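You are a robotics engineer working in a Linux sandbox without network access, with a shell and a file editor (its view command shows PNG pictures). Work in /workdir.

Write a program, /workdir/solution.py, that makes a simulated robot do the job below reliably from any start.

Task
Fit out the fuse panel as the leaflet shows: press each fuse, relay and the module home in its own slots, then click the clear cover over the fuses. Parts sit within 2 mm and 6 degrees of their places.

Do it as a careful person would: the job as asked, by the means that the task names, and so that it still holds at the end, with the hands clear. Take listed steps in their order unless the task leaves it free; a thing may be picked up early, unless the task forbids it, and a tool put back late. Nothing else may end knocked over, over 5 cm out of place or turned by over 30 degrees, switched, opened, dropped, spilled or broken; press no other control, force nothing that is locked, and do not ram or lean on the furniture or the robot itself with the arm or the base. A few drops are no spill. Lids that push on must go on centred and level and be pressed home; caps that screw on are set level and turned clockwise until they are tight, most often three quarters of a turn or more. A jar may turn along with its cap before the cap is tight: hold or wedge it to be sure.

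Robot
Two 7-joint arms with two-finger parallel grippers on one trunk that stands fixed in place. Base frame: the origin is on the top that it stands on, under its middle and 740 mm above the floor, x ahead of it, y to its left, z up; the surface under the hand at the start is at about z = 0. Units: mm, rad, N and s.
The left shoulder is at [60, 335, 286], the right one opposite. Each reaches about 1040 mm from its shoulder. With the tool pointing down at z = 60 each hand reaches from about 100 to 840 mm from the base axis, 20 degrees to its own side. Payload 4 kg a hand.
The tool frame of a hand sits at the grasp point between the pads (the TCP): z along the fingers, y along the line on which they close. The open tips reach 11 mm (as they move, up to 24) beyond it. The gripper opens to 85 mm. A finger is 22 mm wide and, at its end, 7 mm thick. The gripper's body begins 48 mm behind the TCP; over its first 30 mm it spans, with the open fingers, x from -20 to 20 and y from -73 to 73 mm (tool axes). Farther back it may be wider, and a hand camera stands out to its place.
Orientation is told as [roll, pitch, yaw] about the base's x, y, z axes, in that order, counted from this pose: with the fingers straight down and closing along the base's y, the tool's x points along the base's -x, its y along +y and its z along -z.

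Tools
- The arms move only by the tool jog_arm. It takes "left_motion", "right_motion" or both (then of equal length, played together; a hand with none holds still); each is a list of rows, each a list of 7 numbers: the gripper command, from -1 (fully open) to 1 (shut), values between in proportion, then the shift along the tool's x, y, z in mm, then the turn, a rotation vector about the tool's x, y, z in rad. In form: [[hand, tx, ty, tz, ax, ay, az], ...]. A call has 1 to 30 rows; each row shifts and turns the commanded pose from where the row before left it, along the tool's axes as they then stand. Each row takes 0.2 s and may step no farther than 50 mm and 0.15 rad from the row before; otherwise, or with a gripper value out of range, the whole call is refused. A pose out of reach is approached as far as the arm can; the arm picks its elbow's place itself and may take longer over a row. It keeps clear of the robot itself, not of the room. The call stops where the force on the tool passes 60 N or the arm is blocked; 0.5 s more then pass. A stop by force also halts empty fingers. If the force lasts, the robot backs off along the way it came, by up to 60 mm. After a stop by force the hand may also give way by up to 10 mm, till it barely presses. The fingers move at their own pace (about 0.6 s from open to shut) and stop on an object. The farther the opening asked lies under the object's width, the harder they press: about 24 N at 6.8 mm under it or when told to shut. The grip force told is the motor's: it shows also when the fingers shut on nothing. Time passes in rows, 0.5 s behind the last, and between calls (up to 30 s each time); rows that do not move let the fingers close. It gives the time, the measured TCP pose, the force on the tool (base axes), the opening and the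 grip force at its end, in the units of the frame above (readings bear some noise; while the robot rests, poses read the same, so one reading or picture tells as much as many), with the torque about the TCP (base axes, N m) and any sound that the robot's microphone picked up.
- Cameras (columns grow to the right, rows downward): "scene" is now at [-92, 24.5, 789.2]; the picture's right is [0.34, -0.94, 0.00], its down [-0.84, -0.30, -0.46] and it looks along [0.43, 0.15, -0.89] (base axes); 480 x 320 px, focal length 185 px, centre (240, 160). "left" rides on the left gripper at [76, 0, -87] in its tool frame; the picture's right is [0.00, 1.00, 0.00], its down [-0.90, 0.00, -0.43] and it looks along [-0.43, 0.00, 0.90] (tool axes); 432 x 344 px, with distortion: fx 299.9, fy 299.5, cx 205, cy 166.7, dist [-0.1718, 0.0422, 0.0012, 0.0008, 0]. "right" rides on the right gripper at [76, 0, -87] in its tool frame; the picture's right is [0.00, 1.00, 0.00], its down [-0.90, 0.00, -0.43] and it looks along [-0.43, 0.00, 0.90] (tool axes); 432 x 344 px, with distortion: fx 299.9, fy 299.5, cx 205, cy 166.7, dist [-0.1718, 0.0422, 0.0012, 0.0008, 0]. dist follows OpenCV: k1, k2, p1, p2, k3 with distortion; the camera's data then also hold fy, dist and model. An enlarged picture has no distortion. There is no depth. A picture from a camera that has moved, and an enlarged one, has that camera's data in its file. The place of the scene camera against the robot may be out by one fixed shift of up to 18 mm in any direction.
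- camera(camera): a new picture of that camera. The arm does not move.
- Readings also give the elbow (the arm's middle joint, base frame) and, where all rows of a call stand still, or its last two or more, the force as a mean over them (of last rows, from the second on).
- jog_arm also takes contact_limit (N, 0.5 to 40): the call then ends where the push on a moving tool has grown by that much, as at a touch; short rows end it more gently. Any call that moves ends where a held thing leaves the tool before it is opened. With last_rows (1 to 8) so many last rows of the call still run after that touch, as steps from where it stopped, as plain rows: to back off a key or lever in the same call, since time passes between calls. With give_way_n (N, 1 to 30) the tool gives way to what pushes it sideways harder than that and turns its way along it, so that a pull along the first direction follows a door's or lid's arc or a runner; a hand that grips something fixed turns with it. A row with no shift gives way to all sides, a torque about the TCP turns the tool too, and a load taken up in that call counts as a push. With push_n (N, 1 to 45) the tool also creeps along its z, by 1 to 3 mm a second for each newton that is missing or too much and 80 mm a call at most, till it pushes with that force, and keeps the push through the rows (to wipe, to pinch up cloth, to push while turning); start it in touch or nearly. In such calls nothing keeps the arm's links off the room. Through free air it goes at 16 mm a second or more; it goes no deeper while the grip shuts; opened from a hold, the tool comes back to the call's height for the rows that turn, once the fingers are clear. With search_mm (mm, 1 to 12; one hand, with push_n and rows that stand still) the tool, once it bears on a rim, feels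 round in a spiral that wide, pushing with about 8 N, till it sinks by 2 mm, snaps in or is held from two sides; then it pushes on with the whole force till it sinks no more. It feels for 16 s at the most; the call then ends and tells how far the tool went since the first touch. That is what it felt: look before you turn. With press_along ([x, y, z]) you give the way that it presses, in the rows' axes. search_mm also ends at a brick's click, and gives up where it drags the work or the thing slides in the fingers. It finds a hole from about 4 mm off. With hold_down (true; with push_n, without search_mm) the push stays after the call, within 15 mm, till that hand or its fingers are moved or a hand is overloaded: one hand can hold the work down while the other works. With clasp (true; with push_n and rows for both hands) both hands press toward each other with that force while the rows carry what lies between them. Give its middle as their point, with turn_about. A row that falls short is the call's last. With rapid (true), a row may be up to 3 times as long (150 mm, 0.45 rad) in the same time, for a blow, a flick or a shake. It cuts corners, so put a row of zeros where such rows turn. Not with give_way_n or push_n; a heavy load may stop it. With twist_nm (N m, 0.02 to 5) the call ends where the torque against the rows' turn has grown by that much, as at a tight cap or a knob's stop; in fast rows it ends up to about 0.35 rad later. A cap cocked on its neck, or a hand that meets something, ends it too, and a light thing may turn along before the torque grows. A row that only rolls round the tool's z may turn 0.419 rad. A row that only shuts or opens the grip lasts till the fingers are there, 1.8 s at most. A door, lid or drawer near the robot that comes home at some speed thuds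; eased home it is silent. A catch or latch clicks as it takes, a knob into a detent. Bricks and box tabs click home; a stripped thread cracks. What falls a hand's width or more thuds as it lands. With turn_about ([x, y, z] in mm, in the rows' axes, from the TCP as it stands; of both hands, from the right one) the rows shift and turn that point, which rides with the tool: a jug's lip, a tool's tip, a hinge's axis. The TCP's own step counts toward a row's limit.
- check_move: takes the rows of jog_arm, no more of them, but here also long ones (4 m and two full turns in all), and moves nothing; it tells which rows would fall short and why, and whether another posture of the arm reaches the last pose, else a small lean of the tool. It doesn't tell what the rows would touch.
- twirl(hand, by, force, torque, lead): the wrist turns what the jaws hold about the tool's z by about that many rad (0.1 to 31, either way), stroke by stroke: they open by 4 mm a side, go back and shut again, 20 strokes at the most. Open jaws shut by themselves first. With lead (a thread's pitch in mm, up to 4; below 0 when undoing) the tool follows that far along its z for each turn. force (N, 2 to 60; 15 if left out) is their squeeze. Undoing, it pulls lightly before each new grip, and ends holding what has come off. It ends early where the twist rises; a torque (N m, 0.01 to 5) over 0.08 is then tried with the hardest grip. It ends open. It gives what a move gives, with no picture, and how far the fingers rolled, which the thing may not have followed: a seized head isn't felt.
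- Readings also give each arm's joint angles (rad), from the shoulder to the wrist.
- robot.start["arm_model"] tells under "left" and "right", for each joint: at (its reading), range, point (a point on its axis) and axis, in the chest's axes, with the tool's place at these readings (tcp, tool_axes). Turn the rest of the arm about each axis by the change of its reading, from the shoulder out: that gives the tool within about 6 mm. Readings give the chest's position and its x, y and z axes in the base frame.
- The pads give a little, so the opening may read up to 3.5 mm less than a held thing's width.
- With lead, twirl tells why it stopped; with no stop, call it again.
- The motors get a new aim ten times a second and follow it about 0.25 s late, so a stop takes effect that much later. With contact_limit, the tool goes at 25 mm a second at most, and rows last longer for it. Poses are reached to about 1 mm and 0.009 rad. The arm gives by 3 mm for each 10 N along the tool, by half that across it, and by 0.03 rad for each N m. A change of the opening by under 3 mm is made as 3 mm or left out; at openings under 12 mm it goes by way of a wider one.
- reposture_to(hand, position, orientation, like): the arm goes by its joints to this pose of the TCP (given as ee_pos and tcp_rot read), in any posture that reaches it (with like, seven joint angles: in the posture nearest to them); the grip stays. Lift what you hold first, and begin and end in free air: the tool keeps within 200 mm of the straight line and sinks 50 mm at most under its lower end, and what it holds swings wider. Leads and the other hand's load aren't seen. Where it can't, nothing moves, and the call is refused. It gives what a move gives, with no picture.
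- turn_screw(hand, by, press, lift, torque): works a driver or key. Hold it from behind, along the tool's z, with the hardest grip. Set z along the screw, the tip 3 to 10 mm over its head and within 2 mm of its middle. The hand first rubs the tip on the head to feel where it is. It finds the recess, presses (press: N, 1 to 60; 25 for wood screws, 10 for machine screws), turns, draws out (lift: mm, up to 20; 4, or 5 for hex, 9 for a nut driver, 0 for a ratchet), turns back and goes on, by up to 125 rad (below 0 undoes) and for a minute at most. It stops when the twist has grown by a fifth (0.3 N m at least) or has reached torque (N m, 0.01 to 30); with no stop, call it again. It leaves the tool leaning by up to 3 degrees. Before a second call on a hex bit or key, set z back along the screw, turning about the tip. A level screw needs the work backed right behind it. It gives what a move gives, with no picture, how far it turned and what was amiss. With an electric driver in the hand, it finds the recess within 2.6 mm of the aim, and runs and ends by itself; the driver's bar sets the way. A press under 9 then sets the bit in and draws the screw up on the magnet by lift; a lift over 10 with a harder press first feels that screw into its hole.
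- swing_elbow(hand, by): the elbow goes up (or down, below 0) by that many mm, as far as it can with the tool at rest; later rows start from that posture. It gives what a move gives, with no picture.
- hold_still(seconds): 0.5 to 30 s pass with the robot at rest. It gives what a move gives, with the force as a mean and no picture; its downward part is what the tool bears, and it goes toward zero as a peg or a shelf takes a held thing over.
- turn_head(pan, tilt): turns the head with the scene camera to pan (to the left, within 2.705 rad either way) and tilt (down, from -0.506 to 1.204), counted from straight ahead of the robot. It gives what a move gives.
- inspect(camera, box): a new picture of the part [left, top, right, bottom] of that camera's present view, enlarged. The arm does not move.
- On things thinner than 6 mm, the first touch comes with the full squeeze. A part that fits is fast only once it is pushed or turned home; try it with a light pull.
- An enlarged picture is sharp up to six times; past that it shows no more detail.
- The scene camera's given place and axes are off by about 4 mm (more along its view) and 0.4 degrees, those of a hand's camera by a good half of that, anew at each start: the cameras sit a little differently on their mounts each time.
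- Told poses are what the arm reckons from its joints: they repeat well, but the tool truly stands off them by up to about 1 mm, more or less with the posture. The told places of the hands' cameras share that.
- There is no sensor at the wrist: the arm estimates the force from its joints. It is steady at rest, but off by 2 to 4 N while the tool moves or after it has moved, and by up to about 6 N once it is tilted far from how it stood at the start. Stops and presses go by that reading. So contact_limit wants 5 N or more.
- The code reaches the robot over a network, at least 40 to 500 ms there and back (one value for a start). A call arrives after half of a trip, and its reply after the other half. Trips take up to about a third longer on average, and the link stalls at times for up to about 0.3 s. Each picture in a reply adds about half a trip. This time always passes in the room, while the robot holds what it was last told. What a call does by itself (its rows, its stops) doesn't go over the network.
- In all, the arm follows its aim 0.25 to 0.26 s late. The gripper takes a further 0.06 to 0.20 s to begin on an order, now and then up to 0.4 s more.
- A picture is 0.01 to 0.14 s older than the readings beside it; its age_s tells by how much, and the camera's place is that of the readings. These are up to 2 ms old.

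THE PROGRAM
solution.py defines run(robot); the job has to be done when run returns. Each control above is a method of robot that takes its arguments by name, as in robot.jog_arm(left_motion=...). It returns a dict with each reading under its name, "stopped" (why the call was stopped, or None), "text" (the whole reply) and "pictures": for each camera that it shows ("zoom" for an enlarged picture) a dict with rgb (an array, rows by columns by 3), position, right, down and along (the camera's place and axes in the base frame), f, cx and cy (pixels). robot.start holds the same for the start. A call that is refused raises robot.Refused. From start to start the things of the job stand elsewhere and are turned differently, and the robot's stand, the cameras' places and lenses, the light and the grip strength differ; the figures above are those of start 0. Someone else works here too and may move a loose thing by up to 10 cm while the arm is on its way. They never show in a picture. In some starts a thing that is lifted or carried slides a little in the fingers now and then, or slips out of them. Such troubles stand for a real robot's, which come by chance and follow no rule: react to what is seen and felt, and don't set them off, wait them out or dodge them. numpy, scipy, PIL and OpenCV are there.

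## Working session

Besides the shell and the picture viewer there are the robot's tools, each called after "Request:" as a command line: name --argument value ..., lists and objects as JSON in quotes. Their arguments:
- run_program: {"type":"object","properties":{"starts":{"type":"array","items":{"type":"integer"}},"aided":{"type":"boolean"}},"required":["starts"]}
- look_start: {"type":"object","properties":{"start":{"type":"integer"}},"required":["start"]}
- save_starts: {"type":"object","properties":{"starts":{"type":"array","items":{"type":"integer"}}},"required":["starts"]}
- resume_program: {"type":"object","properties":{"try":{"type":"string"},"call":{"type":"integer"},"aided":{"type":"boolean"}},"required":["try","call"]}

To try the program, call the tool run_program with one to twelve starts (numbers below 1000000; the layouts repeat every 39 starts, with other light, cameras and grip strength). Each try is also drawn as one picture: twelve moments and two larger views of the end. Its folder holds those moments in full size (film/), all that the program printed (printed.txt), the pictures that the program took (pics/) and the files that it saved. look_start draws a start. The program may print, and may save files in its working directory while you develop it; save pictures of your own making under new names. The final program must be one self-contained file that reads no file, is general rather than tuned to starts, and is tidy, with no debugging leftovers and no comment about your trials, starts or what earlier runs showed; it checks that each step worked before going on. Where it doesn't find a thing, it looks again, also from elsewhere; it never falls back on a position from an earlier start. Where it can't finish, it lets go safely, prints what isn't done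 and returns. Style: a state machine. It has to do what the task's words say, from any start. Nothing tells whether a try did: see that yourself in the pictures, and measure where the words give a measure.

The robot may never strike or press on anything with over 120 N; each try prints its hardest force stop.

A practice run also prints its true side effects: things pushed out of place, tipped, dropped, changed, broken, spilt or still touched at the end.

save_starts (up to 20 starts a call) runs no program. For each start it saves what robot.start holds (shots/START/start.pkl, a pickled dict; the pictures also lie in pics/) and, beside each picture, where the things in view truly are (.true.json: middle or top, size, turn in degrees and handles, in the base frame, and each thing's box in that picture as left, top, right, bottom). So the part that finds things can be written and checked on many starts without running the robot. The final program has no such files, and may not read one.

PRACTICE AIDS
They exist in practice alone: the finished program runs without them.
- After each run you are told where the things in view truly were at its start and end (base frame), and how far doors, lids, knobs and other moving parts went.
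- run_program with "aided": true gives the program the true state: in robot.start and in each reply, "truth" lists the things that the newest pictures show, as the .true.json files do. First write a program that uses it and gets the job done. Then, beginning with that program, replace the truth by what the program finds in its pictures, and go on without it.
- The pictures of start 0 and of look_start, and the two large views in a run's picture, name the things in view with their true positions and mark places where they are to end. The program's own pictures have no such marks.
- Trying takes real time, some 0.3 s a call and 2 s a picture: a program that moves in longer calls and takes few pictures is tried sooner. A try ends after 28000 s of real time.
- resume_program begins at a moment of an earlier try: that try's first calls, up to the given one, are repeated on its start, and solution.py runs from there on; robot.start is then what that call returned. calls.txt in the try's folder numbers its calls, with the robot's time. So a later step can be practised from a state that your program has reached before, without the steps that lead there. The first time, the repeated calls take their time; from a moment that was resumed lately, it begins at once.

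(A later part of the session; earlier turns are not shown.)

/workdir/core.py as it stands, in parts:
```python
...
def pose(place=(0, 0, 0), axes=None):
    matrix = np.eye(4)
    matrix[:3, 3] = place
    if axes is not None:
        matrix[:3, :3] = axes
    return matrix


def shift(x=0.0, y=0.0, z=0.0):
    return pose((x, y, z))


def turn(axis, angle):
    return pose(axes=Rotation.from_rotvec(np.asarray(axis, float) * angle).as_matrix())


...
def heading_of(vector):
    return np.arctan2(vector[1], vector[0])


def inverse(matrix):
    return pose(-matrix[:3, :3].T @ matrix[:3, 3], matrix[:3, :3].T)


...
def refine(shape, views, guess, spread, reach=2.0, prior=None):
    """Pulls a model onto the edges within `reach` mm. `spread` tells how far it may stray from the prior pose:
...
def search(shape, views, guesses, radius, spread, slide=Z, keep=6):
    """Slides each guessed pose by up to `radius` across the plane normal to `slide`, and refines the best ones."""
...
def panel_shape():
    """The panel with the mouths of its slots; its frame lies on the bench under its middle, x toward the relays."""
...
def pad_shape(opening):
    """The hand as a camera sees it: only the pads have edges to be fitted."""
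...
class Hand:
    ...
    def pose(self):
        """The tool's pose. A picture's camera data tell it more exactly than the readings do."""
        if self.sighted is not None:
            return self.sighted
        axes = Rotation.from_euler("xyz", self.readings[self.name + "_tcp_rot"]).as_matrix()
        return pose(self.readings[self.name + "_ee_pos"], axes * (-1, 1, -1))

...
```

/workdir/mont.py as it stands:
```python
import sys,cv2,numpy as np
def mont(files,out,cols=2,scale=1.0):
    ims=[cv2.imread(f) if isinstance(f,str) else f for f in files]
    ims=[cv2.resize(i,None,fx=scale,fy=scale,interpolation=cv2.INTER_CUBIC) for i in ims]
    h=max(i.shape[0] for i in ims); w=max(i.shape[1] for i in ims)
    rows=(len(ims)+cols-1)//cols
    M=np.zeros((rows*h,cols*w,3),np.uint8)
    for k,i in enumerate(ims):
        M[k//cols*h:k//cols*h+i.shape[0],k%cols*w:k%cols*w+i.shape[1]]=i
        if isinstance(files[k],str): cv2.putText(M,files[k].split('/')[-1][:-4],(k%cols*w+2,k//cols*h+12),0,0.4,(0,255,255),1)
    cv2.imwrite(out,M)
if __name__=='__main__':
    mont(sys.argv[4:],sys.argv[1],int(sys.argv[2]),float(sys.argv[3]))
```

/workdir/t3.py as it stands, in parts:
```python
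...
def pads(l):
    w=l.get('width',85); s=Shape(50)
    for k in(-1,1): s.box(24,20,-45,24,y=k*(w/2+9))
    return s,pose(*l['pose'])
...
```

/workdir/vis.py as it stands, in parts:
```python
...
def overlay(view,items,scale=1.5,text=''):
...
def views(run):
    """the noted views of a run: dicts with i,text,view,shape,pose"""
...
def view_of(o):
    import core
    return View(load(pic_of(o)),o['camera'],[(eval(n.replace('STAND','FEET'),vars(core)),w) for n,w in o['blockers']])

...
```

View /workdir/v/a.png

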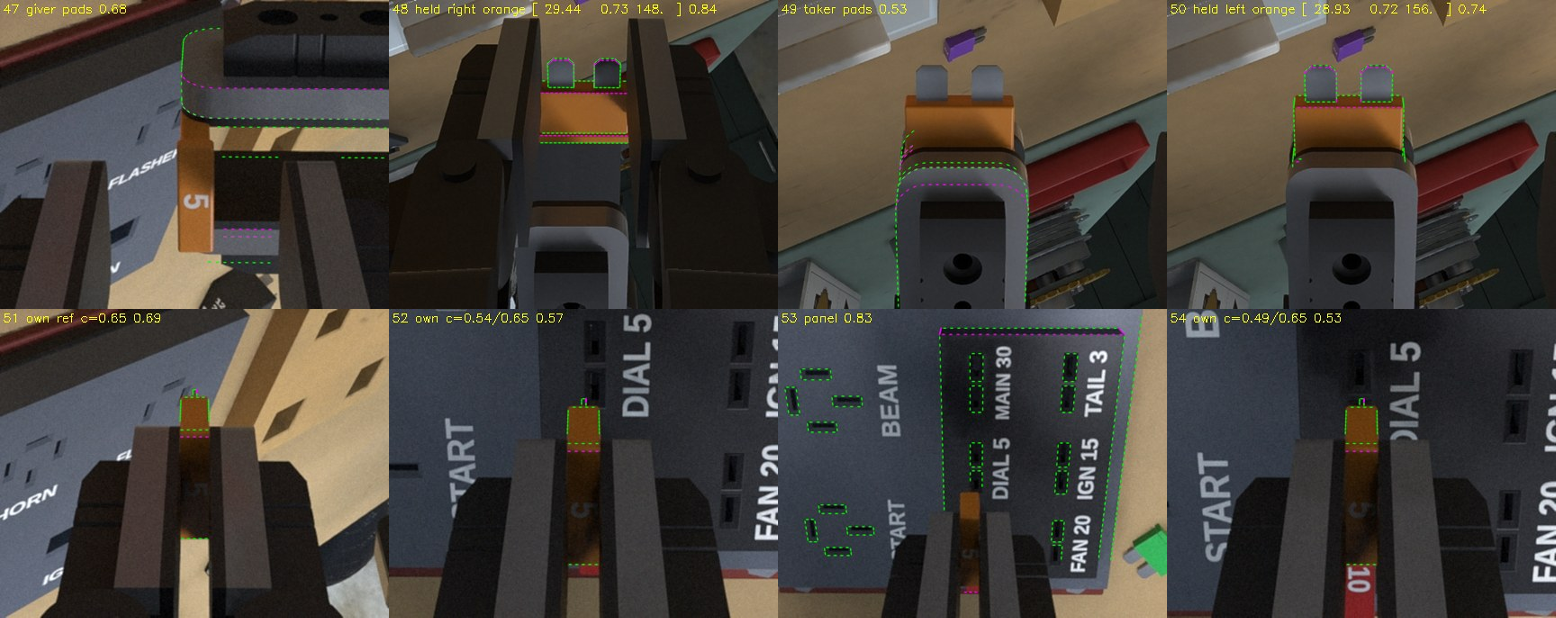

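```bash
cd /workdir && grep -h "taker pads\|giver pads\|held left\|held right" runs/046_start132/log.txt | sed -e 's/  */ /g' | sed -n '1,28p' | cut -c1-130; cat vis.py | head -60; cat devlog.py
```

```text
[132] held left red [357.6 0.7 143. ] #29 s=0.88 k=0.86 [ 0.12 0. -0.48 0.02 -1.24 0.01]
[137] taker pads #30 s=0.57 k=0.00 [-0.52 -0.08 -0.2 -0. -0. -0.01]
[137] giver pads #31 s=0.60 k=0.00 [-0.38 0.19 1.13 -0.01 0. -0. ]
[137] held left red [357.03 0.71 142. ] #32 s=0.83 k=0.78 [ 0.12 0.01 0.14 -0.03 0.38 -0.04]
[143] taker pads #33 s=0.83 k=0.00 [-0.78 -0.59 -1.26 -0. -0.03 0.01]
[143] held right red [358.25 0.69 149. ] #34 s=0.74 k=0.81 [ 0.07 -0.33 -1.34 -0.33 0.01 -0.03]
[201] held right orange [ 28.91 0.7 157. ] #45 s=0.89 k=0.85 [-0.54 0.02 -0.14 0.03 -0.71 0.02]
[206] taker pads #46 s=0.84 k=0.00 [ 1.75 -0.74 1.61 0. 0.01 0.02]
[206] giver pads #47 s=0.68 k=0.00 [-0.03 0.37 -0.38 -0. -0. -0.01]
[206] held right orange [ 29.44 0.73 148. ] #48 s=0.84 k=0.84 [ 0.59 0.02 0.46 0.02 -0.14 0.04]
[212] taker pads #49 s=0.53 k=0.00 [ 1.91 0.55 -1.23 -0. 0.03 0.02]
[212] held left orange [ 28.93 0.72 156. ] #50 s=0.74 k=0.85 [ 0.04 -0.45 -3.63 -0.27 0.01 0.01]
[291] held right orange [ 29.23 0.7 168. ] #63 s=0.88 k=0.82 [-0.78 -0.01 -0.52 -0.04 -0.33 -0.03]
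[296] taker pads #64 s=0.90 k=0.00 [ 1.35 -0.65 1.36 0. 0.01 0.02]
[296] giver pads #65 s=0.67 k=0.00 [ 0.01 0.41 -0.58 0. -0. -0.01]
[296] held right orange [ 29.22 0.73 158. ] #66 s=0.84 k=0.82 [ 0.73 0. 0.58 0.03 -0.21 0.02]
[302] taker pads #67 s=0.56 k=0.00 [ 1.16 0.44 -0.93 -0. 0.03 0.01]
[302] held left orange [ 29.16 0.71 150. ] #68 s=0.63 k=0.84 [-0. 0.09 -4.33 -0.64 0. -0.01]
[341] held right orange [ 28.7 0.72 160. ] #77 s=0.88 k=0.84 [-0.29 0.03 -0.51 0.06 -1.06 0.04]
[346] taker pads #78 s=0.86 k=0.00 [ 0.91 -0.62 1.37 0. 0. 0.01]
[346] giver pads #79 s=0.64 k=0.00 [-0.02 0.51 -0.62 0. -0. -0.02]
[346] held right orange [ 29.24 0.73 164. ] #80 s=0.85 k=0.86 [ 0.5 -0.02 0.38 0.05 -0.04 0.09]
[352] taker pads #81 s=0.56 k=0.00 [ 0.95 0.41 -0.89 -0. 0.02 0.01]
[352] held left orange [ 28.98 0.71 166. ] #82 s=0.74 k=0.85 [ 0.08 0.14 -3.81 -0.02 0. 0.03]
[389] held left orange [ 28.14 0.68 166. ] #91 s=0.88 k=0.82 [-0.45 0.02 -1.04 -0. -0.84 -0.01]
[394] taker pads #92 s=0.61 k=0.00 [-0.08 -0.63 -1.36 0. 0. -0.02]
[394] giver pads #93 s=0.61 k=0.00 [-0.33 -0.07 0.67 -0.01 0. 0.01]
[394] held left orange [ 28.89 0.71 152. ] #94 s=0.83 k=0.82 [ 0.58 0.01 0.46 0. -0.22 -0.16]
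from core import *
import pickle
from mont import mont
np.set_printoptions(precision=2,suppress=True,linewidth=200)
def told(p): return frame(p['position'],p['right'],p['along'])
def overlay(view,items,scale=1.5,text=''):
    im=cv2.resize(view.rgb[...,::-1],None,fx=scale,fy=scale,interpolation=cv2.INTER_CUBIC)
    for shape,w in items:
        P,px,n,wt,k=view.edges_of(shape,w)
        for p,q,ww in zip(px,n,wt):
            c=(p+.5)*scale-.5; t=np.array([q[1],-q[0]])*1.5
            cv2.line(im,tuple(np.round((c-t)*16).astype(int)),tuple(np.round((c+t)*16).astype(int)),(0,255,0) if ww>.4 else (255,0,255),1,cv2.LINE_AA,4)
    cv2.putText(im,text,(3,14),0,.45,(0,255,255),1)
    return im
def bundle(make,par,free,views,poses,spread,iters=4,reach=1.0,verbose=True):
    """dims + per-view pose; make(par)->Shape"""
    par=dict(par); priors=list(poses); poses=list(poses)
    for it in range(iters):
        S=make(par); Sd=[make({**par,k:par[k]+1e-3}) for k in free]
        nf=len(free); H=np.eye(nf)/3.**2; g=np.zeros(nf); sc=[]
        for i,v in enumerate(views):
            f=refine(S,[v],poses[i],spread,reach,priors[i]); poses[i]=w=f.pose; sc.append(f.score)
            P,px,n,wt,_=v.edges_of(S,w); size=v.pixel_size(P).mean(); span=max(3,reach*(1 if it<iters-2 else .4)/size)
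            off,st=v.find_edges(px,n,span)
            pl=unit(np.column_stack([n,-((px+off[:,None]*n-v.centre)*n).sum(1)/v.focal]))@v.camera[:3,:3].T
            r=((P-v.eye)*pl).sum(1); W=wt*st/(1+(r/(.5*span*size))**2)**2/max(.1,size)**2
            L=apply(inverse(w),P); idx=((L[:,None]-S.samples[None,:,:3])**2).sum(2).argmin(1)
            J=np.column_stack([(((s.samples[idx,:3]-S.samples[idx,:3])*1e3@w[:3,:3].T)*pl).sum(1) if len(s.samples)==len(S.samples) else 0*r for s in Sd])
            Jp=np.hstack([pl,np.cross(P-apply(w,S.middle),pl)])
            A=Jp.T*W@Jp+np.diag(1/np.array(spread)**2); B=Jp.T*W@J
            strayed=np.r_[apply(w,S.middle)-apply(priors[i],S.middle),rotvec(w[:3,:3]@priors[i][:3,:3].T)]
            H+=J.T*W@J-B.T@np.linalg.solve(A,B); g+=J.T@(W*r)-B.T@np.linalg.solve(A,Jp.T@(W*r)+strayed/np.array(spread)**2)
        d=-np.linalg.solve(H,g)
        for k,x in zip(free,d): par[k]+=x
    if verbose: print({k:(round(float(par[k]),2),round(float(s),2)) for k,s in zip(free,np.sqrt(np.diag(np.linalg.inv(H))))},np.round(sc,2))
    return par,poses
import json
from PIL import Image
def load(path):
    path=path.replace('.png','').replace('.json','')
    p=json.load(open(path+'.json')); p['rgb']=np.array(Image.open(path+'.png').convert('RGB')); return p
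def vec(M): return np.r_[M[:3,3],np.degrees(rotvec(M))]
def views(run):
    """the noted views of a run: dicts with i,text,view,shape,pose"""
    import core,glob
    d=glob.glob('/workdir/runs/'+run)[0]; f=open(d+'/views.pkl','rb'); out=[]
    while True:
        try: out.append(pickle.load(f))
        except EOFError: break
    for o in out: o['dir']=d
    return out
def view_of(o):
    import core
    return View(load(pic_of(o)),o['camera'],[(eval(n.replace('STAND','FEET'),vars(core)),w) for n,w in o['blockers']])

_TH={}
def pic_of(o):
    import glob,os
    d=o['dir']; th=lambda f: cv2.resize(cv2.imread(f),(27,21),interpolation=cv2.INTER_AREA)[2:].astype(np.int16)
    if d not in _TH:
"""dev logging: Wrap(robot), note(), log()"""
import core,pickle,numpy as np,cv2,time,traceback
from vis import overlay,mont,vec
class Wrap:
    def __init__(s,r): s.r=r; s.start=r.start; s.Refused=r.Refused; s.n=0; s.last=None; s.truth={}; s.see(r.start); ROB.append(s)
    def see(s,r):
        for t in r.get('truth') or []:
            k=t['name']
            if k=='black relay':
                o=[n for n in s.truth if n.startswith(k)]
                near=[n for n in o if np.hypot(*np.subtract(s.truth[n]['centre'],t['centre'])[:2])<20]
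                k=near[0] if near else k+str(len(o))
            s.truth[k]=t
    def __getattr__(s,k):
        f=getattr(s.r,k)
        def g(**kw):
            r=f(**kw); s.n+=1; s.last=r
            if r['pictures']: s.see(r)
            for p in r['pictures'].values(): p['rgb']=np.ascontiguousarray(p['rgb']); PICS.append((s.n+1,p['rgb'])); del PICS[:-12]
            if k=='jog_arm':
                t=r['text']; extra=[l for l in t.split('\n') if not l.startswith(('left','right','time_s','chest','head'))]
                if extra: log('   >',' | '.join(extra)[:260])
            return r
        return g
PICS=[]; DUMP=open('views.pkl','wb'); SH=[]; ROB=[]; LOG=open('log.txt','w'); VIEWS=[]
def log(*a):
    a=[round(float(x),2) if isinstance(x,(float,np.floating)) else x for x in a]
    print(f'[{ROB[0].n}]' if ROB else '',*a,file=LOG,flush=True)
def note(text,fit,view,shape,ref=None):
    log(text,f'#{len(SH)} s={fit.score:.2f} k={fit.key_score:.2f}',vec(fit.pose) if ref is None else vec(core.inverse(ref)@fit.pose))
    n=[n for n,r in PICS if r is view.rgb]
    pickle.dump(dict(i=len(SH),text=text,pic=n[0] if n else None,camera=view.camera,blockers=[(name_of(b),w) for b,w in view.blockers],shape=name_of(shape),pose=fit.pose),DUMP); DUMP.flush()
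    SH.append(overlay(view,[(shape,fit.pose)],1.0,f'{len(SH)} {text} {fit.score:.2f}'))
    cv2.imwrite(f'n{len(SH)-1:03d}.jpg',SH[-1],[1,88]); SH[-1]=None
def name_of(b):
    for k,v in vars(core).items():
        if v is b: return k
        if isinstance(v,core.Kind) and v.shape is b: return k+'.shape'
    return 'hand_shape(%.1f)'%max(0,2*np.abs(b.corners[:,1]).min())
def show(view,items,text=''):
    SH.append(overlay(view,items,1.0,f'{len(SH)} {text}')); cv2.imwrite(f'n{len(SH)-1:03d}.jpg',SH[-1],[1,88])
core.log,core.note,core.vec,core.show=log,note,vec,show
core.print=lambda t: print(t) if t.startswith(('Not done','The fuse')) else None
core.Hand.force=property(lambda s: np.array(s.readings[s.name+"_ft_force"],float))
```

```bash
cd /workdir && sed -n '60,80p' vis.py; cat > pads.py <<'E'
import sys,re,core
from vis import *
import multiprocessing as mp
def one(run):
    out=[]
    L=open(f'runs/{run}/log.txt').read()
    V=views(run)
    for k,o in enumerate(V):
        if o['text']!='taker pads': continue
        m=re.search(r'taker pads #%d s=([\d.]+) k=[\d.]+ \[(.*?)\]'%o['i'],L); d=np.array(m.group(2).split(),float)
        ref=o['pose']@inverse(pose(d[:3])@turn(np.radians(d[3:])+1e-9,1))
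        op=float(re.search(r'\((.*)\)',o['shape']).group(1))-13.4
        if op<0: continue
        try: v=view_of(o)
        except Exception as e: continue
        v.blockers=[(pad_shape(round(float(re.search(r'\((.*)\)',n).group(1))-13.4,1)) if n.startswith('hand_shape') else s,w) for (n,_),(s,w) in zip(o['blockers'],v.blockers)]
        S=pad_shape(round(op,1)); sp=(1.5,1.5,0.02,0.001,0.001,0.002)
        f0=refine(S,[v],ref,sp,2.5)
        fs=[refine(S,[v],shift(x,y)@ref,sp,1.5,ref) for x,y in ((0,0),(0,2),(0,-2),(2,0),(-2,0))]
        f=max(fs,key=lambda f:f.score)
        out.append((run,o['i'],V[k+1]['text'][:5],round(op),float(m.group(1)),f0.score,f.score,*(f.pose[:2,3]-f0.pose[:2,3]),*(f.pose[:2,3]-ref[:2,3])))
    return out
if __name__=='__main__':
    import glob,os
    runs=[os.path.basename(d) for p in sys.argv[1:] for d in sorted(glob.glob(f'runs/{p}*'))]
    with mp.Pool(8) as P: R=sum(P.map(one,runs),[])
    print(len(R)); 
    for r in R:
        if np.hypot(r[7],r[8])>0.4: print(*r[:4],np.round(r[4:],2))
E
nproc; timeout 550 python pads.py 046
```

```text
    if d not in _TH:
        c=d+'/thumbs.pkl'
        if not os.path.exists(c):
            F=sorted(glob.glob(d+'/pics/*zoom.png')); pickle.dump((F,np.array([th(f) for f in F])),open(c,'wb'))
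        _TH[d]=pickle.load(open(c,'rb'))
    F,T=_TH[d]; return F[np.abs(T-th(f"{d}/n{o['i']:03d}.jpg")).mean((1,2,3)).argmin()]
2
230
046_start129 137 held  15 [  0.75   0.41   0.51   0.65 -12.53  -0.32   5.93]
046_start129 141 held  15 [  0.82   0.5    0.5    2.95 -14.54   2.21  -0.27]
046_start129 145 held  15 [  0.8    0.34   0.48   0.51 -12.77   0.41   2.5 ]
046_start129 159 held  15 [ 0.73  0.2   0.56 -0.81 18.58  1.89  1.32]
046_start129 163 held  15 [  0.72   0.4    0.52   2.79 -18.78   2.13  -1.22]
046_start129 175 held  15 [  0.78   0.2    0.5    0.47 -17.84  -0.18   4.62]
046_start129 188 held  11 [ 0.74  0.45  0.46  0.47 -8.77  0.32  2.4 ]
046_start129 203 held  16 [ 0.56  0.37  0.44 -0.11  3.1  -1.09  2.97]
046_start130 38 giver 12 [ 0.85  0.07  0.13 -0.78  1.36  0.32  1.49]
046_start130 65 giver 12 [0.85 0.08 0.09 0.7  0.13 0.36 1.73]
046_start130 134 giver 35 [ 0.84  0.29  0.35 -0.32 -2.59 -0.53 -2.25]
046_start130 149 held  11 [ 0.86  0.4   0.52 -3.48  1.7  -2.24  1.05]
046_start130 163 held  16 [ 0.82  0.4   0.41  0.03  0.98 -0.27  1.67]
046_start130 175 held  16 [ 0.82  0.26  0.4  -0.97  1.02 -0.5   1.59]
046_start131 72 giver 11 [ 0.91  0.25  0.34 -1.39  3.66 -1.58  3.01]
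046_start131 103 giver 11 [ 0.9   0.16  0.29 -0.01  3.92 -0.01  3.27]
046_start131 115 giver 35 [ 0.66  0.27  0.31 -0.48  1.81 -0.16  2.92]
046_start131 118 held  15 [0.65 0.65 0.67 0.54 0.01 0.52 7.56]
046_start131 122 giver 35 [ 0.24  0.27  0.31 -0.09  2.87 -0.98  1.81]
046_start131 134 giver 34 [ 0.47  0.26  0.26 -0.08 -4.18  0.43 -2.8 ]
046_start131 150 held  15 [ 0.87  0.71  0.68 -0.   -1.66 -0.83 10.15]
046_start131 159 giver 30 [ 0.    0.55  0.56 -0.47 -2.2  -0.29 -2.22]
046_start131 162 held  11 [ 0.85  0.51  0.44  0.78 -8.74  0.18  2.13]
046_start131 174 held  16 [ 0.57  0.41  0.5  -0.1   3.19 -0.06  2.98]
046_start132 64 giver 12 [ 0.9   0.1   0.36 -0.    2.79 -0.    2.77]
046_start132 78 giver 12 [ 0.86  0.11  0.36 -0.01  2.68 -0.01  2.67]
046_start132 92 giver 11 [0.61 0.09 0.12 0.   3.47 0.   2.94]
046_start132 156 giver 11 [0.62 0.09 0.16 0.01 3.49 0.01 2.99]
046_start132 229 giver 11 [ 0.92  0.24  0.33 -1.37  3.57 -1.44  2.37]
046_start132 241 giver 11 [ 0.84  0.06  0.17 -0.    1.75 -0.    1.91]
046_start132 256 held  15 [ 0.79  0.48  0.54  0.01 -1.38 -0.74 11.11]
046_start132 264 held  15 [  0.53   0.56   0.48   3.12 -15.09   2.43   0.06]
046_start132 285 giver 34 [ 0.    0.2   0.37  0.06  4.49 -0.67  2.35]
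046_start132 288 held  15 [ 0.87  0.51  0.73 -0.34  6.15 -1.49  9.65]
046_start132 297 giver 30 [ 0.    0.44  0.46 -1.26  0.1  -0.82  0.3 ]
046_start132 300 held  11 [ 0.76  0.53  0.49  0.66 -5.44  0.25  6.  ]
046_start132 312 held  16 [ 0.55  0.41  0.46 -0.06  3.04 -1.01  2.58]
046_start133 65 giver 11 [0.83 0.12 0.13 0.   1.11 0.01 2.07]
046_start133 92 giver 11 [0.86 0.13 0.14 0.01 1.06 0.02 2.03]
046_start133 121 giver 11 [0.82 0.11 0.12 0.   1.07 0.01 1.83]
046_start133 148 held  15 [ 0.81  0.44  0.5  -0.13 -3.48  0.6  13.28]
046_start133 160 held  15 [ 0.82  0.45  0.56 -0.09 -3.49  0.34 13.37]
046_start133 172 held  11 [ 0.85  0.47  0.46 -2.32 -9.24 -1.9   0.8 ]
046_start133 181 giver 38 [ 0.08  0.25  0.31 -0.48 -3.46 -0.13 -2.03]
046_start133 184 held  16 [0.79 0.41 0.42 0.03 0.95 0.12 1.48]
046_start134 39 giver 11 [ 0.87  0.12  0.13 -0.    1.11 -0.    2.02]
046_start134 60 giver 12 [0.58 0.11 0.11 0.   1.19 0.01 2.54]
046_start134 75 giver 12 [0.83 0.12 0.12 0.01 1.13 0.01 1.9 ]
046_start134 122 giver 35 [ 0.55  0.26  0.26  1.07  0.01  0.2  -1.82]
046_start134 134 giver 34 [ 0.    0.23  0.34 -0.21  3.22 -0.72  2.31]
046_start134 164 held  15 [ 0.9   0.46  0.65 -0.59 12.85 -1.51 12.61]
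046_start134 176 held  11 [ 0.84  0.64  0.54  0.23 -5.5  -0.85  3.54]
046_start134 185 giver 37 [ 0.63  0.4   0.43 -0.84 -0.1  -1.   -0.16]
046_start134 188 held  16 [ 0.84  0.41  0.45 -0.02  0.97 -0.36  1.77]
046_start135 43 giver 11 [0.89 0.11 0.27 0.   3.9  0.   3.62]
046_start135 87 giver 11 [ 0.92  0.19  0.29 -1.49  3.66 -0.29  3.51]
046_start135 111 giver 34 [ 0.    0.29  0.31  2.98 -3.12  0.99 -2.14]
046_start135 114 held  15 [ 0.91  0.63  0.53  0.   -1.88 -1.19 12.81]
046_start135 140 held  15 [ 0.92  0.63  0.54 -0.15 -3.53 -1.03 10.99]
046_start135 152 held  11 [ 0.86  0.53  0.53 -0.58  3.68 -1.69  7.36]
046_start135 170 giver 37 [ 0.    0.34  0.21  1.53  1.29 -0.1  -1.85]
046_start135 173 held  16 [ 0.66  0.42  0.48 -0.24  4.09 -0.46  5.93]
046_start136 126 held  15 [ 0.89  0.11  0.61  2.76 33.16  1.27 14.2 ]
046_start136 135 giver 34 [0.   0.2  0.39 0.25 3.38 0.87 2.9 ]
046_start136 150 held  15 [  0.86   0.57   0.47  -0.52 -12.06   0.34   1.92]
046_start136 162 held  11 [ 0.83  0.52  0.52  0.22 -5.5   1.01  3.25]
046_start136 171 giver 37 [ 0.78  0.38  0.46  0.86  3.41  1.15 -0.13]
046_start136 174 held  16 [ 0.65  0.36  0.42  0.09  2.94 -0.15  2.46]
046_start137 122 giver 11 [ 0.92  0.25  0.34 -1.35  3.59 -1.    3.19]
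046_start137 139 giver 12 [ 0.92  0.23  0.33 -1.31  3.66 -1.43  3.22]
046_start137 166 held  15 [  0.89   0.48   0.48  -0.58 -10.4   -0.3    2.03]
046_start137 237 giver 36 [0.   0.3  0.36 0.37 4.93 0.15 3.48]
046_start137 261 giver 37 [0.   0.32 0.43 0.37 4.73 0.37 3.19]
046_start137 264 held  16 [ 0.67  0.42  0.46 -0.86  4.08 -0.05  5.96]
046_start138 46 giver 12 [0.87 0.1  0.11 0.01 1.15 0.01 1.33]
046_start138 88 giver 11 [0.87 0.12 0.12 0.   1.15 0.   1.6 ]
046_start138 120 held  15 [ 0.3   0.13  0.54 -2.71 34.8  -1.86 13.37]
046_start138 132 held  15 [ 0.34  0.45  0.49 -2.62 11.9  -1.98 13.37]
046_start138 140 held  15 [ 0.39  0.47  0.61 -2.95 14.06 -2.19 12.54]
046_start138 148 held  15 [ 0.34  0.39  0.51 -2.73 13.76 -1.77 13.07]
046_start138 160 held  15 [ 0.86  0.14  0.59 -3.65 34.25 -1.54 12.77]
046_start138 174 held  11 [ 0.36  0.46  0.51 -2.39  2.75 -1.98  3.76]
046_start138 182 held  11 [ 0.85  0.39  0.49 -2.67  7.45 -1.8   7.94]
046_start138 194 held  17 [ 0.28  0.31  0.44 -2.28 -0.01 -1.46  0.06]
046_start140 33 giver 12 [ 0.66  0.08  0.12 -0.   -0.98 -0.   -0.42]
046_start140 45 giver 12 [ 0.61  0.08  0.12 -0.    1.58 -0.01  2.56]
046_start140 57 giver 11 [ 0.89  0.12  0.27 -0.    2.67 -0.    2.48]
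046_start140 74 giver 11 [0.58 0.12 0.09 0.   1.04 0.01 2.01]
046_start140 121 giver 35 [ 0.35  0.27  0.31 -2.33  0.01 -1.44 -0.5 ]
046_start140 143 giver 35 [ 0.21  0.3   0.61 -0.13  3.47 -0.58  2.29]
046_start140 155 giver 34 [ 0.43  0.28  0.32 -0.79  1.3  -0.99  0.23]
046_start140 167 giver 32 [ 0.11  0.28  0.46 -1.62 -0.37 -1.31  0.13]
046_start140 170 held  11 [  0.8    0.47   0.43   3.29 -11.78   2.65  -0.29]
046_start140 179 giver 37 [0.16 0.33 0.38 0.7  0.14 0.8  0.27]
046_start140 182 held  16 [ 0.65  0.46  0.47 -0.02  0.85  0.18  3.35]
046_start142 27 giver 12 [0.6  0.04 0.12 0.01 3.37 0.01 3.52]
046_start142 42 giver 11 [ 0.49  0.4   0.7  -0.    1.16 -0.    2.07]
046_start142 90 giver 12 [ 0.32  0.04  0.06 -0.    1.17 -0.    1.71]
046_start142 114 giver 12 [ 0.6   0.06  0.05 -0.   -0.59 -0.   -2.1 ]
046_start142 131 giver 11 [ 0.41  0.34  0.55 -0.43  1.08 -0.75  2.33]
046_start142 159 giver 11 [ 0.29  0.08  0.06  0.02 -3.72  0.01 -2.54]
046_start142 179 giver 12 [0.3  0.05 0.04 0.01 2.74 0.01 1.37]
046_start142 189 giver 12 [ 0.33  0.07  0.06 -0.01  1.05 -0.01  2.03]
046_start142 199 giver 12 [ 0.59  0.04  0.04 -0.    0.9  -0.01  1.31]
046_start142 211 giver 12 [ 0.59  0.04  0.05 -0.    0.58  0.   -0.06]
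046_start142 223 giver 12 [ 0.61  0.03  0.09 -0.01  2.71 -0.01  3.52]
046_start142 236 giver 35 [ 0.44  0.22  0.35  0.65  1.74 -0.44  1.94]
046_start142 239 held  15 [ 0.25  0.43  0.45 -0.86 17.09 -1.58 16.83]
046_start142 247 held  15 [ 0.53  0.16  0.44 -2.54 23.13 -1.97  4.3 ]
046_start142 266 held  15 [ 0.53  0.25  0.44 -1.97 21.15 -0.51  0.  ]
046_start142 278 held  15 [ 0.64  0.5   0.78 -0.63 24.13 -1.61 10.  ]
046_start142 298 held  15 [ 0.5   0.16  0.44 -2.89 20.04 -0.69 -0.35]
046_start142 302 held  15 [ 0.5   0.27  0.39 -1.23 21.99 -0.74 -0.02]
046_start142 306 held  15 [ 0.26  0.16  0.44  1.47 22.22  1.28  4.38]
046_start142 313 giver 30 [ 0.    0.27  0.37 -1.04  0.17 -2.09  0.18]
046_start142 316 held  11 [ 0.56  0.    0.44  0.7   7.89  1.15 -1.67]
046_start142 325 giver 37 [ 0.    0.33  0.35  0.02  1.35 -1.46  0.62]
046_start142 328 held  16 [ 0.54  0.29  0.48 -3.22  3.02 -2.19  1.55]
```

```bash
cd /workdir && sed -i 's/-13\.4/-0.2/g; s/mp.Pool(8)/mp.Pool(2)/' pads.py && python - <<'E'
s=open('/workdir/pads.py').read()
s=s[:s.index("    print(len(R))")]+'''    pickle.dump(R,open('pads.pkl','wb'))
    A=np.array([r[4:] for r in R]); print(len(R),'repro',np.median(np.abs(A[:,0]-A[:,1])))
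    ch=[r for r in R if np.hypot(r[7],r[8])>0.4 and r[6]>0.4]; print(len(ch),'changed')
    for r in ch[:40]: print(r[0][9:],*r[1:4],np.round(r[4:],1))
'''
open('/workdir/pads.py','w').write(s)
E
timeout 570 python pads.py 046
```

```text
318 repro 0.002400207556079448
123 changed
129 26 giver 24 [ 0.6  0.5  0.8 -0.   1.2 -1.   1.3]
129 29 held  5 [ 0.7  0.7  0.8 -0.   0.8 -0.8  1.1]
129 47 giver 24 [ 0.6  0.6  0.8 -0.   1.2 -0.6  1.3]
129 50 held  5 [ 0.7  0.7  0.8 -0.1  0.8 -0.7  1.2]
129 77 giver 24 [ 0.6  0.5  0.8 -0.   1.2 -0.4  1.8]
129 80 held  5 [ 0.7  0.7  0.8 -0.1  0.8 -0.6  0.9]
129 92 giver 24 [ 0.5  0.5  0.8 -0.1  1.3 -0.6  1.5]
129 95 held  5 [ 0.7  0.7  0.8  0.1  0.9 -0.9  0.8]
129 121 giver 25 [ 0.5  0.5  0.8 -0.   1.2 -0.4  1.3]
129 124 held  5 [ 0.7  0.7  0.8 -0.   0.8 -0.4  0.6]
129 155 held  28 [ 0.8  0.8  0.8  0.   0.7 -0.9  0.9]
129 159 held  28 [ 0.7  0.7  0.8  0.   0.6 -1.   1. ]
129 163 held  28 [ 0.7  0.7  0.8  0.   0.5 -0.8  0.8]
129 188 held  24 [ 0.7  0.7  0.8 -0.   0.8 -0.6  1.1]
129 203 held  30 [ 0.6  0.6  0.8 -0.  -3.1 -1.6 -1.7]
130 41 held  5 [ 0.7  0.7  0.8 -0.2  0.7  0.5  0.4]
130 68 held  5 [ 0.7  0.7  0.8 -0.2  0.7  0.6  0.2]
130 80 held  5 [ 0.7  0.7  0.8 -0.2  0.7  0.1  0.4]
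130 120 giver 48 [ 0.   0.   0.5  1.3 -1.5  1.3 -1.5]
130 160 giver 50 [ 0.   0.   0.5 -0.5 -2.2 -0.5 -2.2]
131 27 giver 24 [ 0.6  0.6  0.8  0.   1.1 -0.1  1.4]
131 30 held  5 [0.8 0.8 0.8 0.  0.7 0.1 0.8]
131 39 giver 25 [0.6 0.6 0.9 0.  1.1 0.1 1.1]
131 51 giver 25 [ 0.6  0.6  0.9  0.   1.1 -0.1  1.3]
131 60 giver 25 [ 0.6  0.6  0.9  0.   1.1 -0.1  1.1]
131 63 held  5 [ 0.7  0.7  0.9  0.   0.7 -0.1  1.1]
131 86 giver 25 [ 0.9  0.9  0.6 -0.  -1.1 -0.5 -0.2]
131 89 held  5 [ 0.7  0.7  0.8  0.   0.7 -0.1  1.2]
131 118 held  28 [ 0.6  0.7  0.7 -0.1  1.   0.2  1.2]
131 174 held  29 [ 0.6  0.6  0.8 -0.  -3.1 -0.4 -1.7]
132 30 giver 24 [ 0.6  0.6  0.8 -0.   1.1 -0.6  1.3]
132 46 giver 24 [ 0.8  0.8  0.5 -0.   1.1 -1.8 -0.6]
132 49 held  5 [ 0.5  0.5  0.7  0.2 -3.4 -1.8 -2.1]
132 64 giver 25 [ 0.9  0.9  0.5 -0.   1.1 -1.4 -0.4]
132 67 held  5 [ 0.6  0.6  0.8  0.1 -2.8 -1.  -1.8]
132 81 held  5 [ 0.6  0.6  0.8  0.2 -2.7 -0.8 -1.7]
132 92 giver 24 [ 0.6  0.6  0.8 -0.   1.1 -0.1  2.6]
132 95 held  5 [ 0.6  0.6  0.8  0.   2.3 -0.6  2.1]
132 115 held  5 [ 0.5  0.5  0.8  0.2 -2.7 -1.  -1.9]
132 126 giver 24 [0.6 0.5 0.8 0.  1.1 0.  2.2]
```

```bash
cd /workdir && cat > pads2.py <<'E'
import sys,re,core,time
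from vis import *
def get(run,i):
    L=open(f'runs/{run}/log.txt').read(); o=views(run)[i]
    m=re.search(r'pads #%d s=([\d.]+) k=[\d.]+ \[(.*?)\]'%o['i'],L); d=np.array(m.group(2).split(),float)
    ref=o['pose']@inverse(pose(d[:3])@turn(np.radians(d[3:])+1e-9,1))
    op=lambda n: round(float(re.search(r'\((.*)\)',n).group(1))-0.2,1)
    v=view_of(o); v.blockers=[(pad_shape(op(n)) if n.startswith('hand_shape') else s,w) for (n,_),(s,w) in zip(o['blockers'],v.blockers)]
    return v,pad_shape(op(o['shape'])),ref,o
if __name__=='__main__':
  ims=[]
  for run,i in (('046_start129',26),('046_start129',29),('046_start132',49),('046_start129',203)):
    v,S,ref,o=get(run,i); sp=(1.5,1.5,0.02,0.001,0.001,0.002)
    t=time.time()
    fs=[refine(S,[v],shift(0,y)@ref,sp,1.5,ref) for y in np.arange(-3,3.1,1)]
    print(time.time()-t,[(round(f.score,2),round(f.pose[1,3]-ref[1,3],1)) for f in fs])
    t=time.time(); g=search(S,[v],[ref],4,sp)[0]; print('  search',time.time()-t,round(g.score,2),(g.pose-ref)[:3,3])
    f=max(fs,key=lambda f:f.score)
    ims+=[overlay(v,[(S,o['pose'])],1.0,'old'),overlay(v,[(S,f.pose)],1.0,'new %.2f'%f.score)]
  cv2.imwrite('v/a.png',np.vstack([np.hstack(ims[0::2]),np.hstack(ims[1::2])]))
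E
python pads2.py
```

```text
0.0932009220123291 [(np.float64(0.31), np.float64(-2.7)), (np.float64(0.31), np.float64(-2.7)), (np.float64(0.55), np.float64(0.1)), (np.float64(0.55), np.float64(0.1)), (np.float64(0.81), np.float64(1.3)), (np.float64(0.81), np.float64(1.3)), (np.float64(0.52), np.float64(2.4))]
  search 0.01996636390686035 0.82 [-1.    1.25 -0.  ]
0.09675073623657227 [(np.float64(0.44), np.float64(-2.4)), (np.float64(0.56), np.float64(-1.3)), (np.float64(0.56), np.float64(-1.3)), (np.float64(0.71), np.float64(0.3)), (np.float64(0.83), np.float64(1.1)), (np.float64(0.83), np.float64(1.1)), (np.float64(0.56), np.float64(3.8))]
  search 0.0180208683013916 0.83 [-0.78  1.07 -0.  ]
0.09584403038024902 [(np.float64(0.59), np.float64(-4.1)), (np.float64(0.7), np.float64(-2.1)), (np.float64(0.79), np.float64(-1.4)), (np.float64(0.53), np.float64(1.3)), (np.float64(0.53), np.float64(1.3)), (np.float64(0.53), np.float64(1.3)), (np.float64(0.46), np.float64(2.2))]
  search 0.018343210220336914 0.53 [-1.92  1.34 -0.  ]
0.0994575023651123 [(np.float64(0.7), np.float64(-2.6)), (np.float64(0.7), np.float64(-2.6)), (np.float64(0.82), np.float64(-1.7)), (np.float64(0.33), np.float64(-1.6)), (np.float64(0.55), np.float64(1.4)), (np.float64(0.55), np.float64(1.4)), (np.float64(0.28), np.float64(2.4))]
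  search 0.02062678337097168 0.7 [-1.6  -2.61 -0.  ]
```

View /workdir/v/a.png

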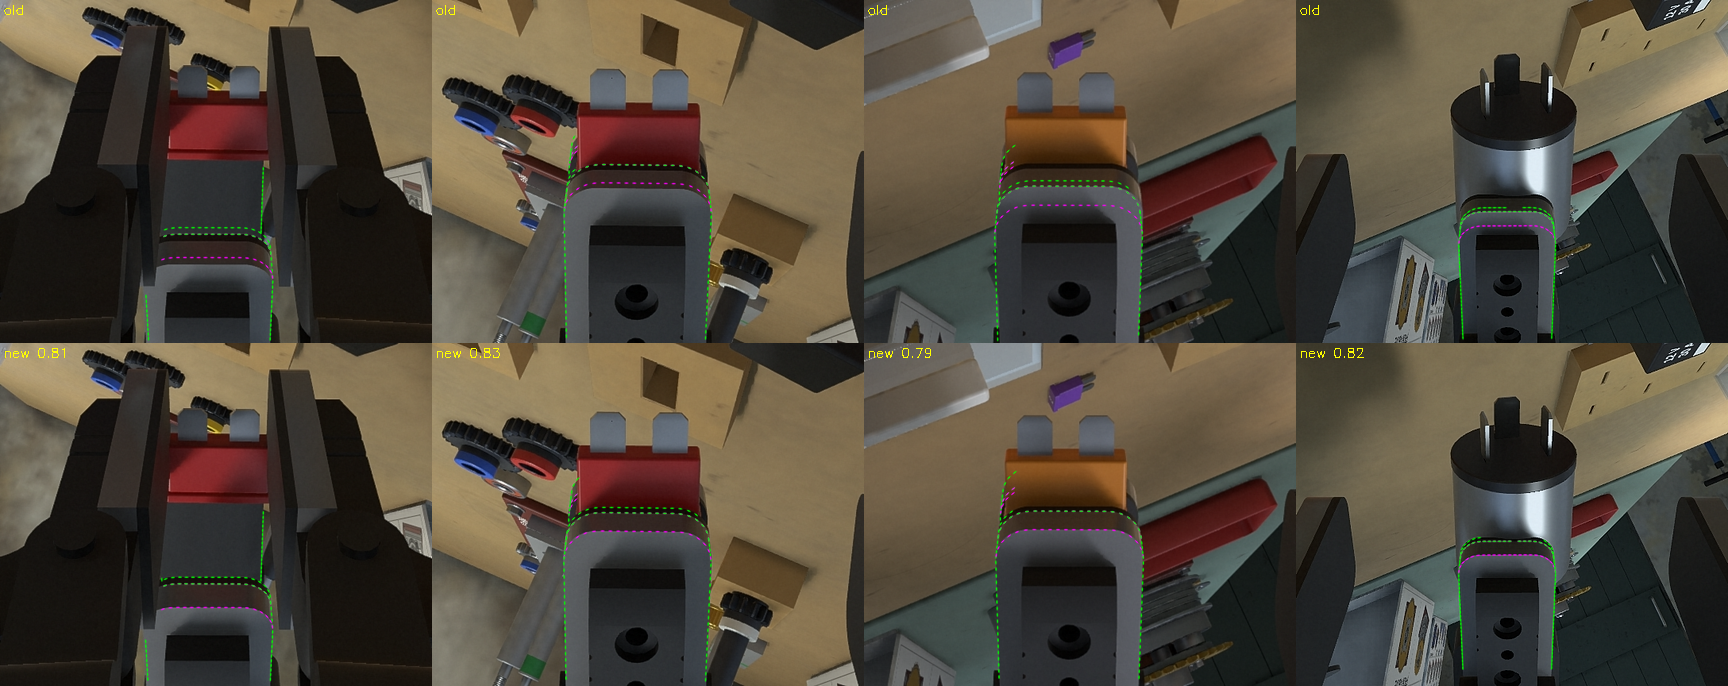

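```bash
cd /workdir && cat > pads3.py <<'E'
from pads2 import *
import glob,os
for d in sorted(glob.glob('runs/046*'))[:8]:
    run=os.path.basename(d); row=[]
    for o in [o for o in views(run) if o['text']=='giver pads'][::3]:
        v,S,ref,o=get(run,o['i']); sp=(0.2,0.2,1.5,0.001,0.001,0.002)
        f0=refine(S,[v],ref,sp,2.0)
        fs=[refine(S,[v],shift(0,0,z)@ref,sp,1.5,ref) for z in np.arange(-3,3.1,1)]
        f=max(fs,key=lambda f:f.score); row.append('%.2f>%.2f(%.1f)'%(f0.score,f.score,f.pose[2,3]-f0.pose[2,3]))
    print(run[9:],*row)
E
python pads3.py
cat > pcov.py <<'E'
from pads2 import *
import glob,os
def full():
    shape=panel_shape()
    for _,kind,_,(x,y,z) in LEAFLET:
        if kind in (RELAY,MODULE): shape.box(*kind.size[:2],z,z+kind.height,x,y,radius=0.8 if kind is RELAY else 1.5)
    return shape
F=full(); ims=[]
for d in sorted(glob.glob('runs/046*'))+sorted(glob.glob('runs/043*')):
    run=os.path.basename(d); V=views(run)
    P=[o for o in V if o['text']=='panel' and any(n=='COVER.shape' for n,_ in o['blockers']) and sum(n=='RELAY.shape' for n,_ in o['blockers'])==3 and abs([w for n,w in o['blockers'] if n=='COVER.shape'][0][2,3]-55)<25]
    row=[]
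    for o in P[:2]:
        op=lambda n: round(float(re.search(r'\((.*)\)',n).group(1))-0.2,1)
        v=view_of(o); v.blockers=[(pad_shape(op(n)) if n.startswith('hand_shape') else s,w) for (n,_),(s,w) in zip(o['blockers'],v.blockers) if n not in('RELAY.shape','MODULE.shape')]
        p=o['pose']; level=pose(p[:3,3]*(1,1,0))@turn(Z,heading_of(p[:3,0]))
        f=max((refine(F,[v],shift(x,y)@p,(2,2,0.3,0.002,0.002,0.005),2.0,level) for x,y in itertools.product((0,-2,2),repeat=2)),key=lambda f:f.merit)
        row.append('s=%.2f d=%s'%(f.score,np.round(f.pose[:3,3]-p[:3,3],1)))
        if run in('046_start130','046_start129','046_start131','046_start133') : ims.append(overlay(v,[(F,f.pose)],1.0,run))
    print(run,*row)
cv2.imwrite('v/a.png',np.vstack([np.hstack(ims[0::2]),np.hstack(ims[1::2])]))
E
python pcov.py
```

```text
129 0.50>0.57(1.3) 0.60>0.62(0.2) 0.66>0.66(0.0) 0.73>0.74(-0.8)
130 0.69>0.69(-0.0) 0.68>0.68(0.0) 0.44>0.44(0.0) 0.74>0.74(-0.0)
131 0.60>0.60(-0.0) 0.61>0.61(-0.0) 0.61>0.62(0.0) 0.65>0.65(-0.0) 0.51>0.51(0.0)
132 0.60>0.60(-0.0) 0.64>0.64(-0.0) 0.62>0.62(-0.0) 0.59>0.60(-0.4) 0.49>0.50(-0.0)
133 0.66>0.66(0.0) 0.59>0.59(0.0) 0.62>0.62(0.0) 0.46>0.66(0.1)
134 0.69>0.69(-0.0) 0.63>0.63(0.0) 0.66>0.66(-0.0) 0.50>0.50(0.0)
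135 0.56>0.56(0.0) 0.59>0.59(0.0) 0.57>0.57(-0.0) 0.52>0.33(4.2)
136 0.70>0.70(0.0) 0.57>0.57(0.0) 0.54>0.54(-0.0) 0.65>0.65(0.0)
046_start129 s=0.87 d=[-0.  -0.   0.1] s=0.75 d=[ 0.1 -0.1  0.2]
046_start130 s=0.78 d=[0.1 1.7 0.2] s=0.77 d=[0.1 2.1 0.2]
046_start131 s=0.79 d=[ 0.  0. -0.] s=0.75 d=[ 0.1 -0.   0. ]
046_start132
046_start133 s=0.80 d=[-0.1 -0.   0.2] s=0.83 d=[ 0.  -0.1 -0. ]
046_start134 s=0.82 d=[-0. -0.  0.] s=0.87 d=[-0.  0.  0.]
046_start135 s=0.85 d=[-0. -0. -0.] s=0.88 d=[ 0.   0.1 -0.1]
046_start136 s=0.87 d=[0.1 0.  0. ] s=0.88 d=[ 0.1 -0.   0. ]
046_start137 s=0.87 d=[ 0.1 -0.   0. ] s=0.89 d=[ 0. -0.  0.]
046_start138 s=0.82 d=[ 0.   0.2 -0. ] s=0.85 d=[ 0.   0.2 -0.1]
046_start140 s=0.79 d=[0.1 0.  0. ] s=0.78 d=[ 0.1  0.2 -0. ]
046_start142 s=0.84 d=[ 0.1  0.1 -0. ] s=0.83 d=[0.2 0.1 0. ]
043_start117 s=0.84 d=[ 0.1  0.1 -0.1] s=0.88 d=[ 0.   0.1 -0. ]
043_start118
043_start119 s=0.72 d=[ 0.2 -0.   0.3] s=0.80 d=[0.1 0.1 0.1]
043_start120 s=0.82 d=[0.  0.8 0.2] s=0.77 d=[0.  0.4 0.3]
043_start121 s=0.75 d=[-0.1  0.   0.2] s=0.78 d=[-0.  -0.   0.1]
043_start122 s=0.85 d=[-0.  0. -0.] s=0.89 d=[-0.   0.1 -0.1]
043_start123 s=0.81 d=[ 0.1 -0.1  0. ] s=0.82 d=[ 0.  -0.2  0.2]
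043_start124 s=0.88 d=[0. 0. 0.] s=0.88 d=[ 0.1  0.1 -0.1]
043_start125 s=0.78 d=[ 0.1  0.  -0. ] s=0.76 d=[ 0.   0.1 -0.1]
043_start126 s=0.83 d=[ 0.  0. -0.] s=0.88 d=[-0.   0.1 -0.1]
043_start127 s=0.78 d=[ 0.   0.2 -0. ] s=0.79 d=[ 0.   0.2 -0. ]
043_start128 s=0.87 d=[-0.   0.7  0. ] s=0.78 d=[-0.   1.3  0.1]
```

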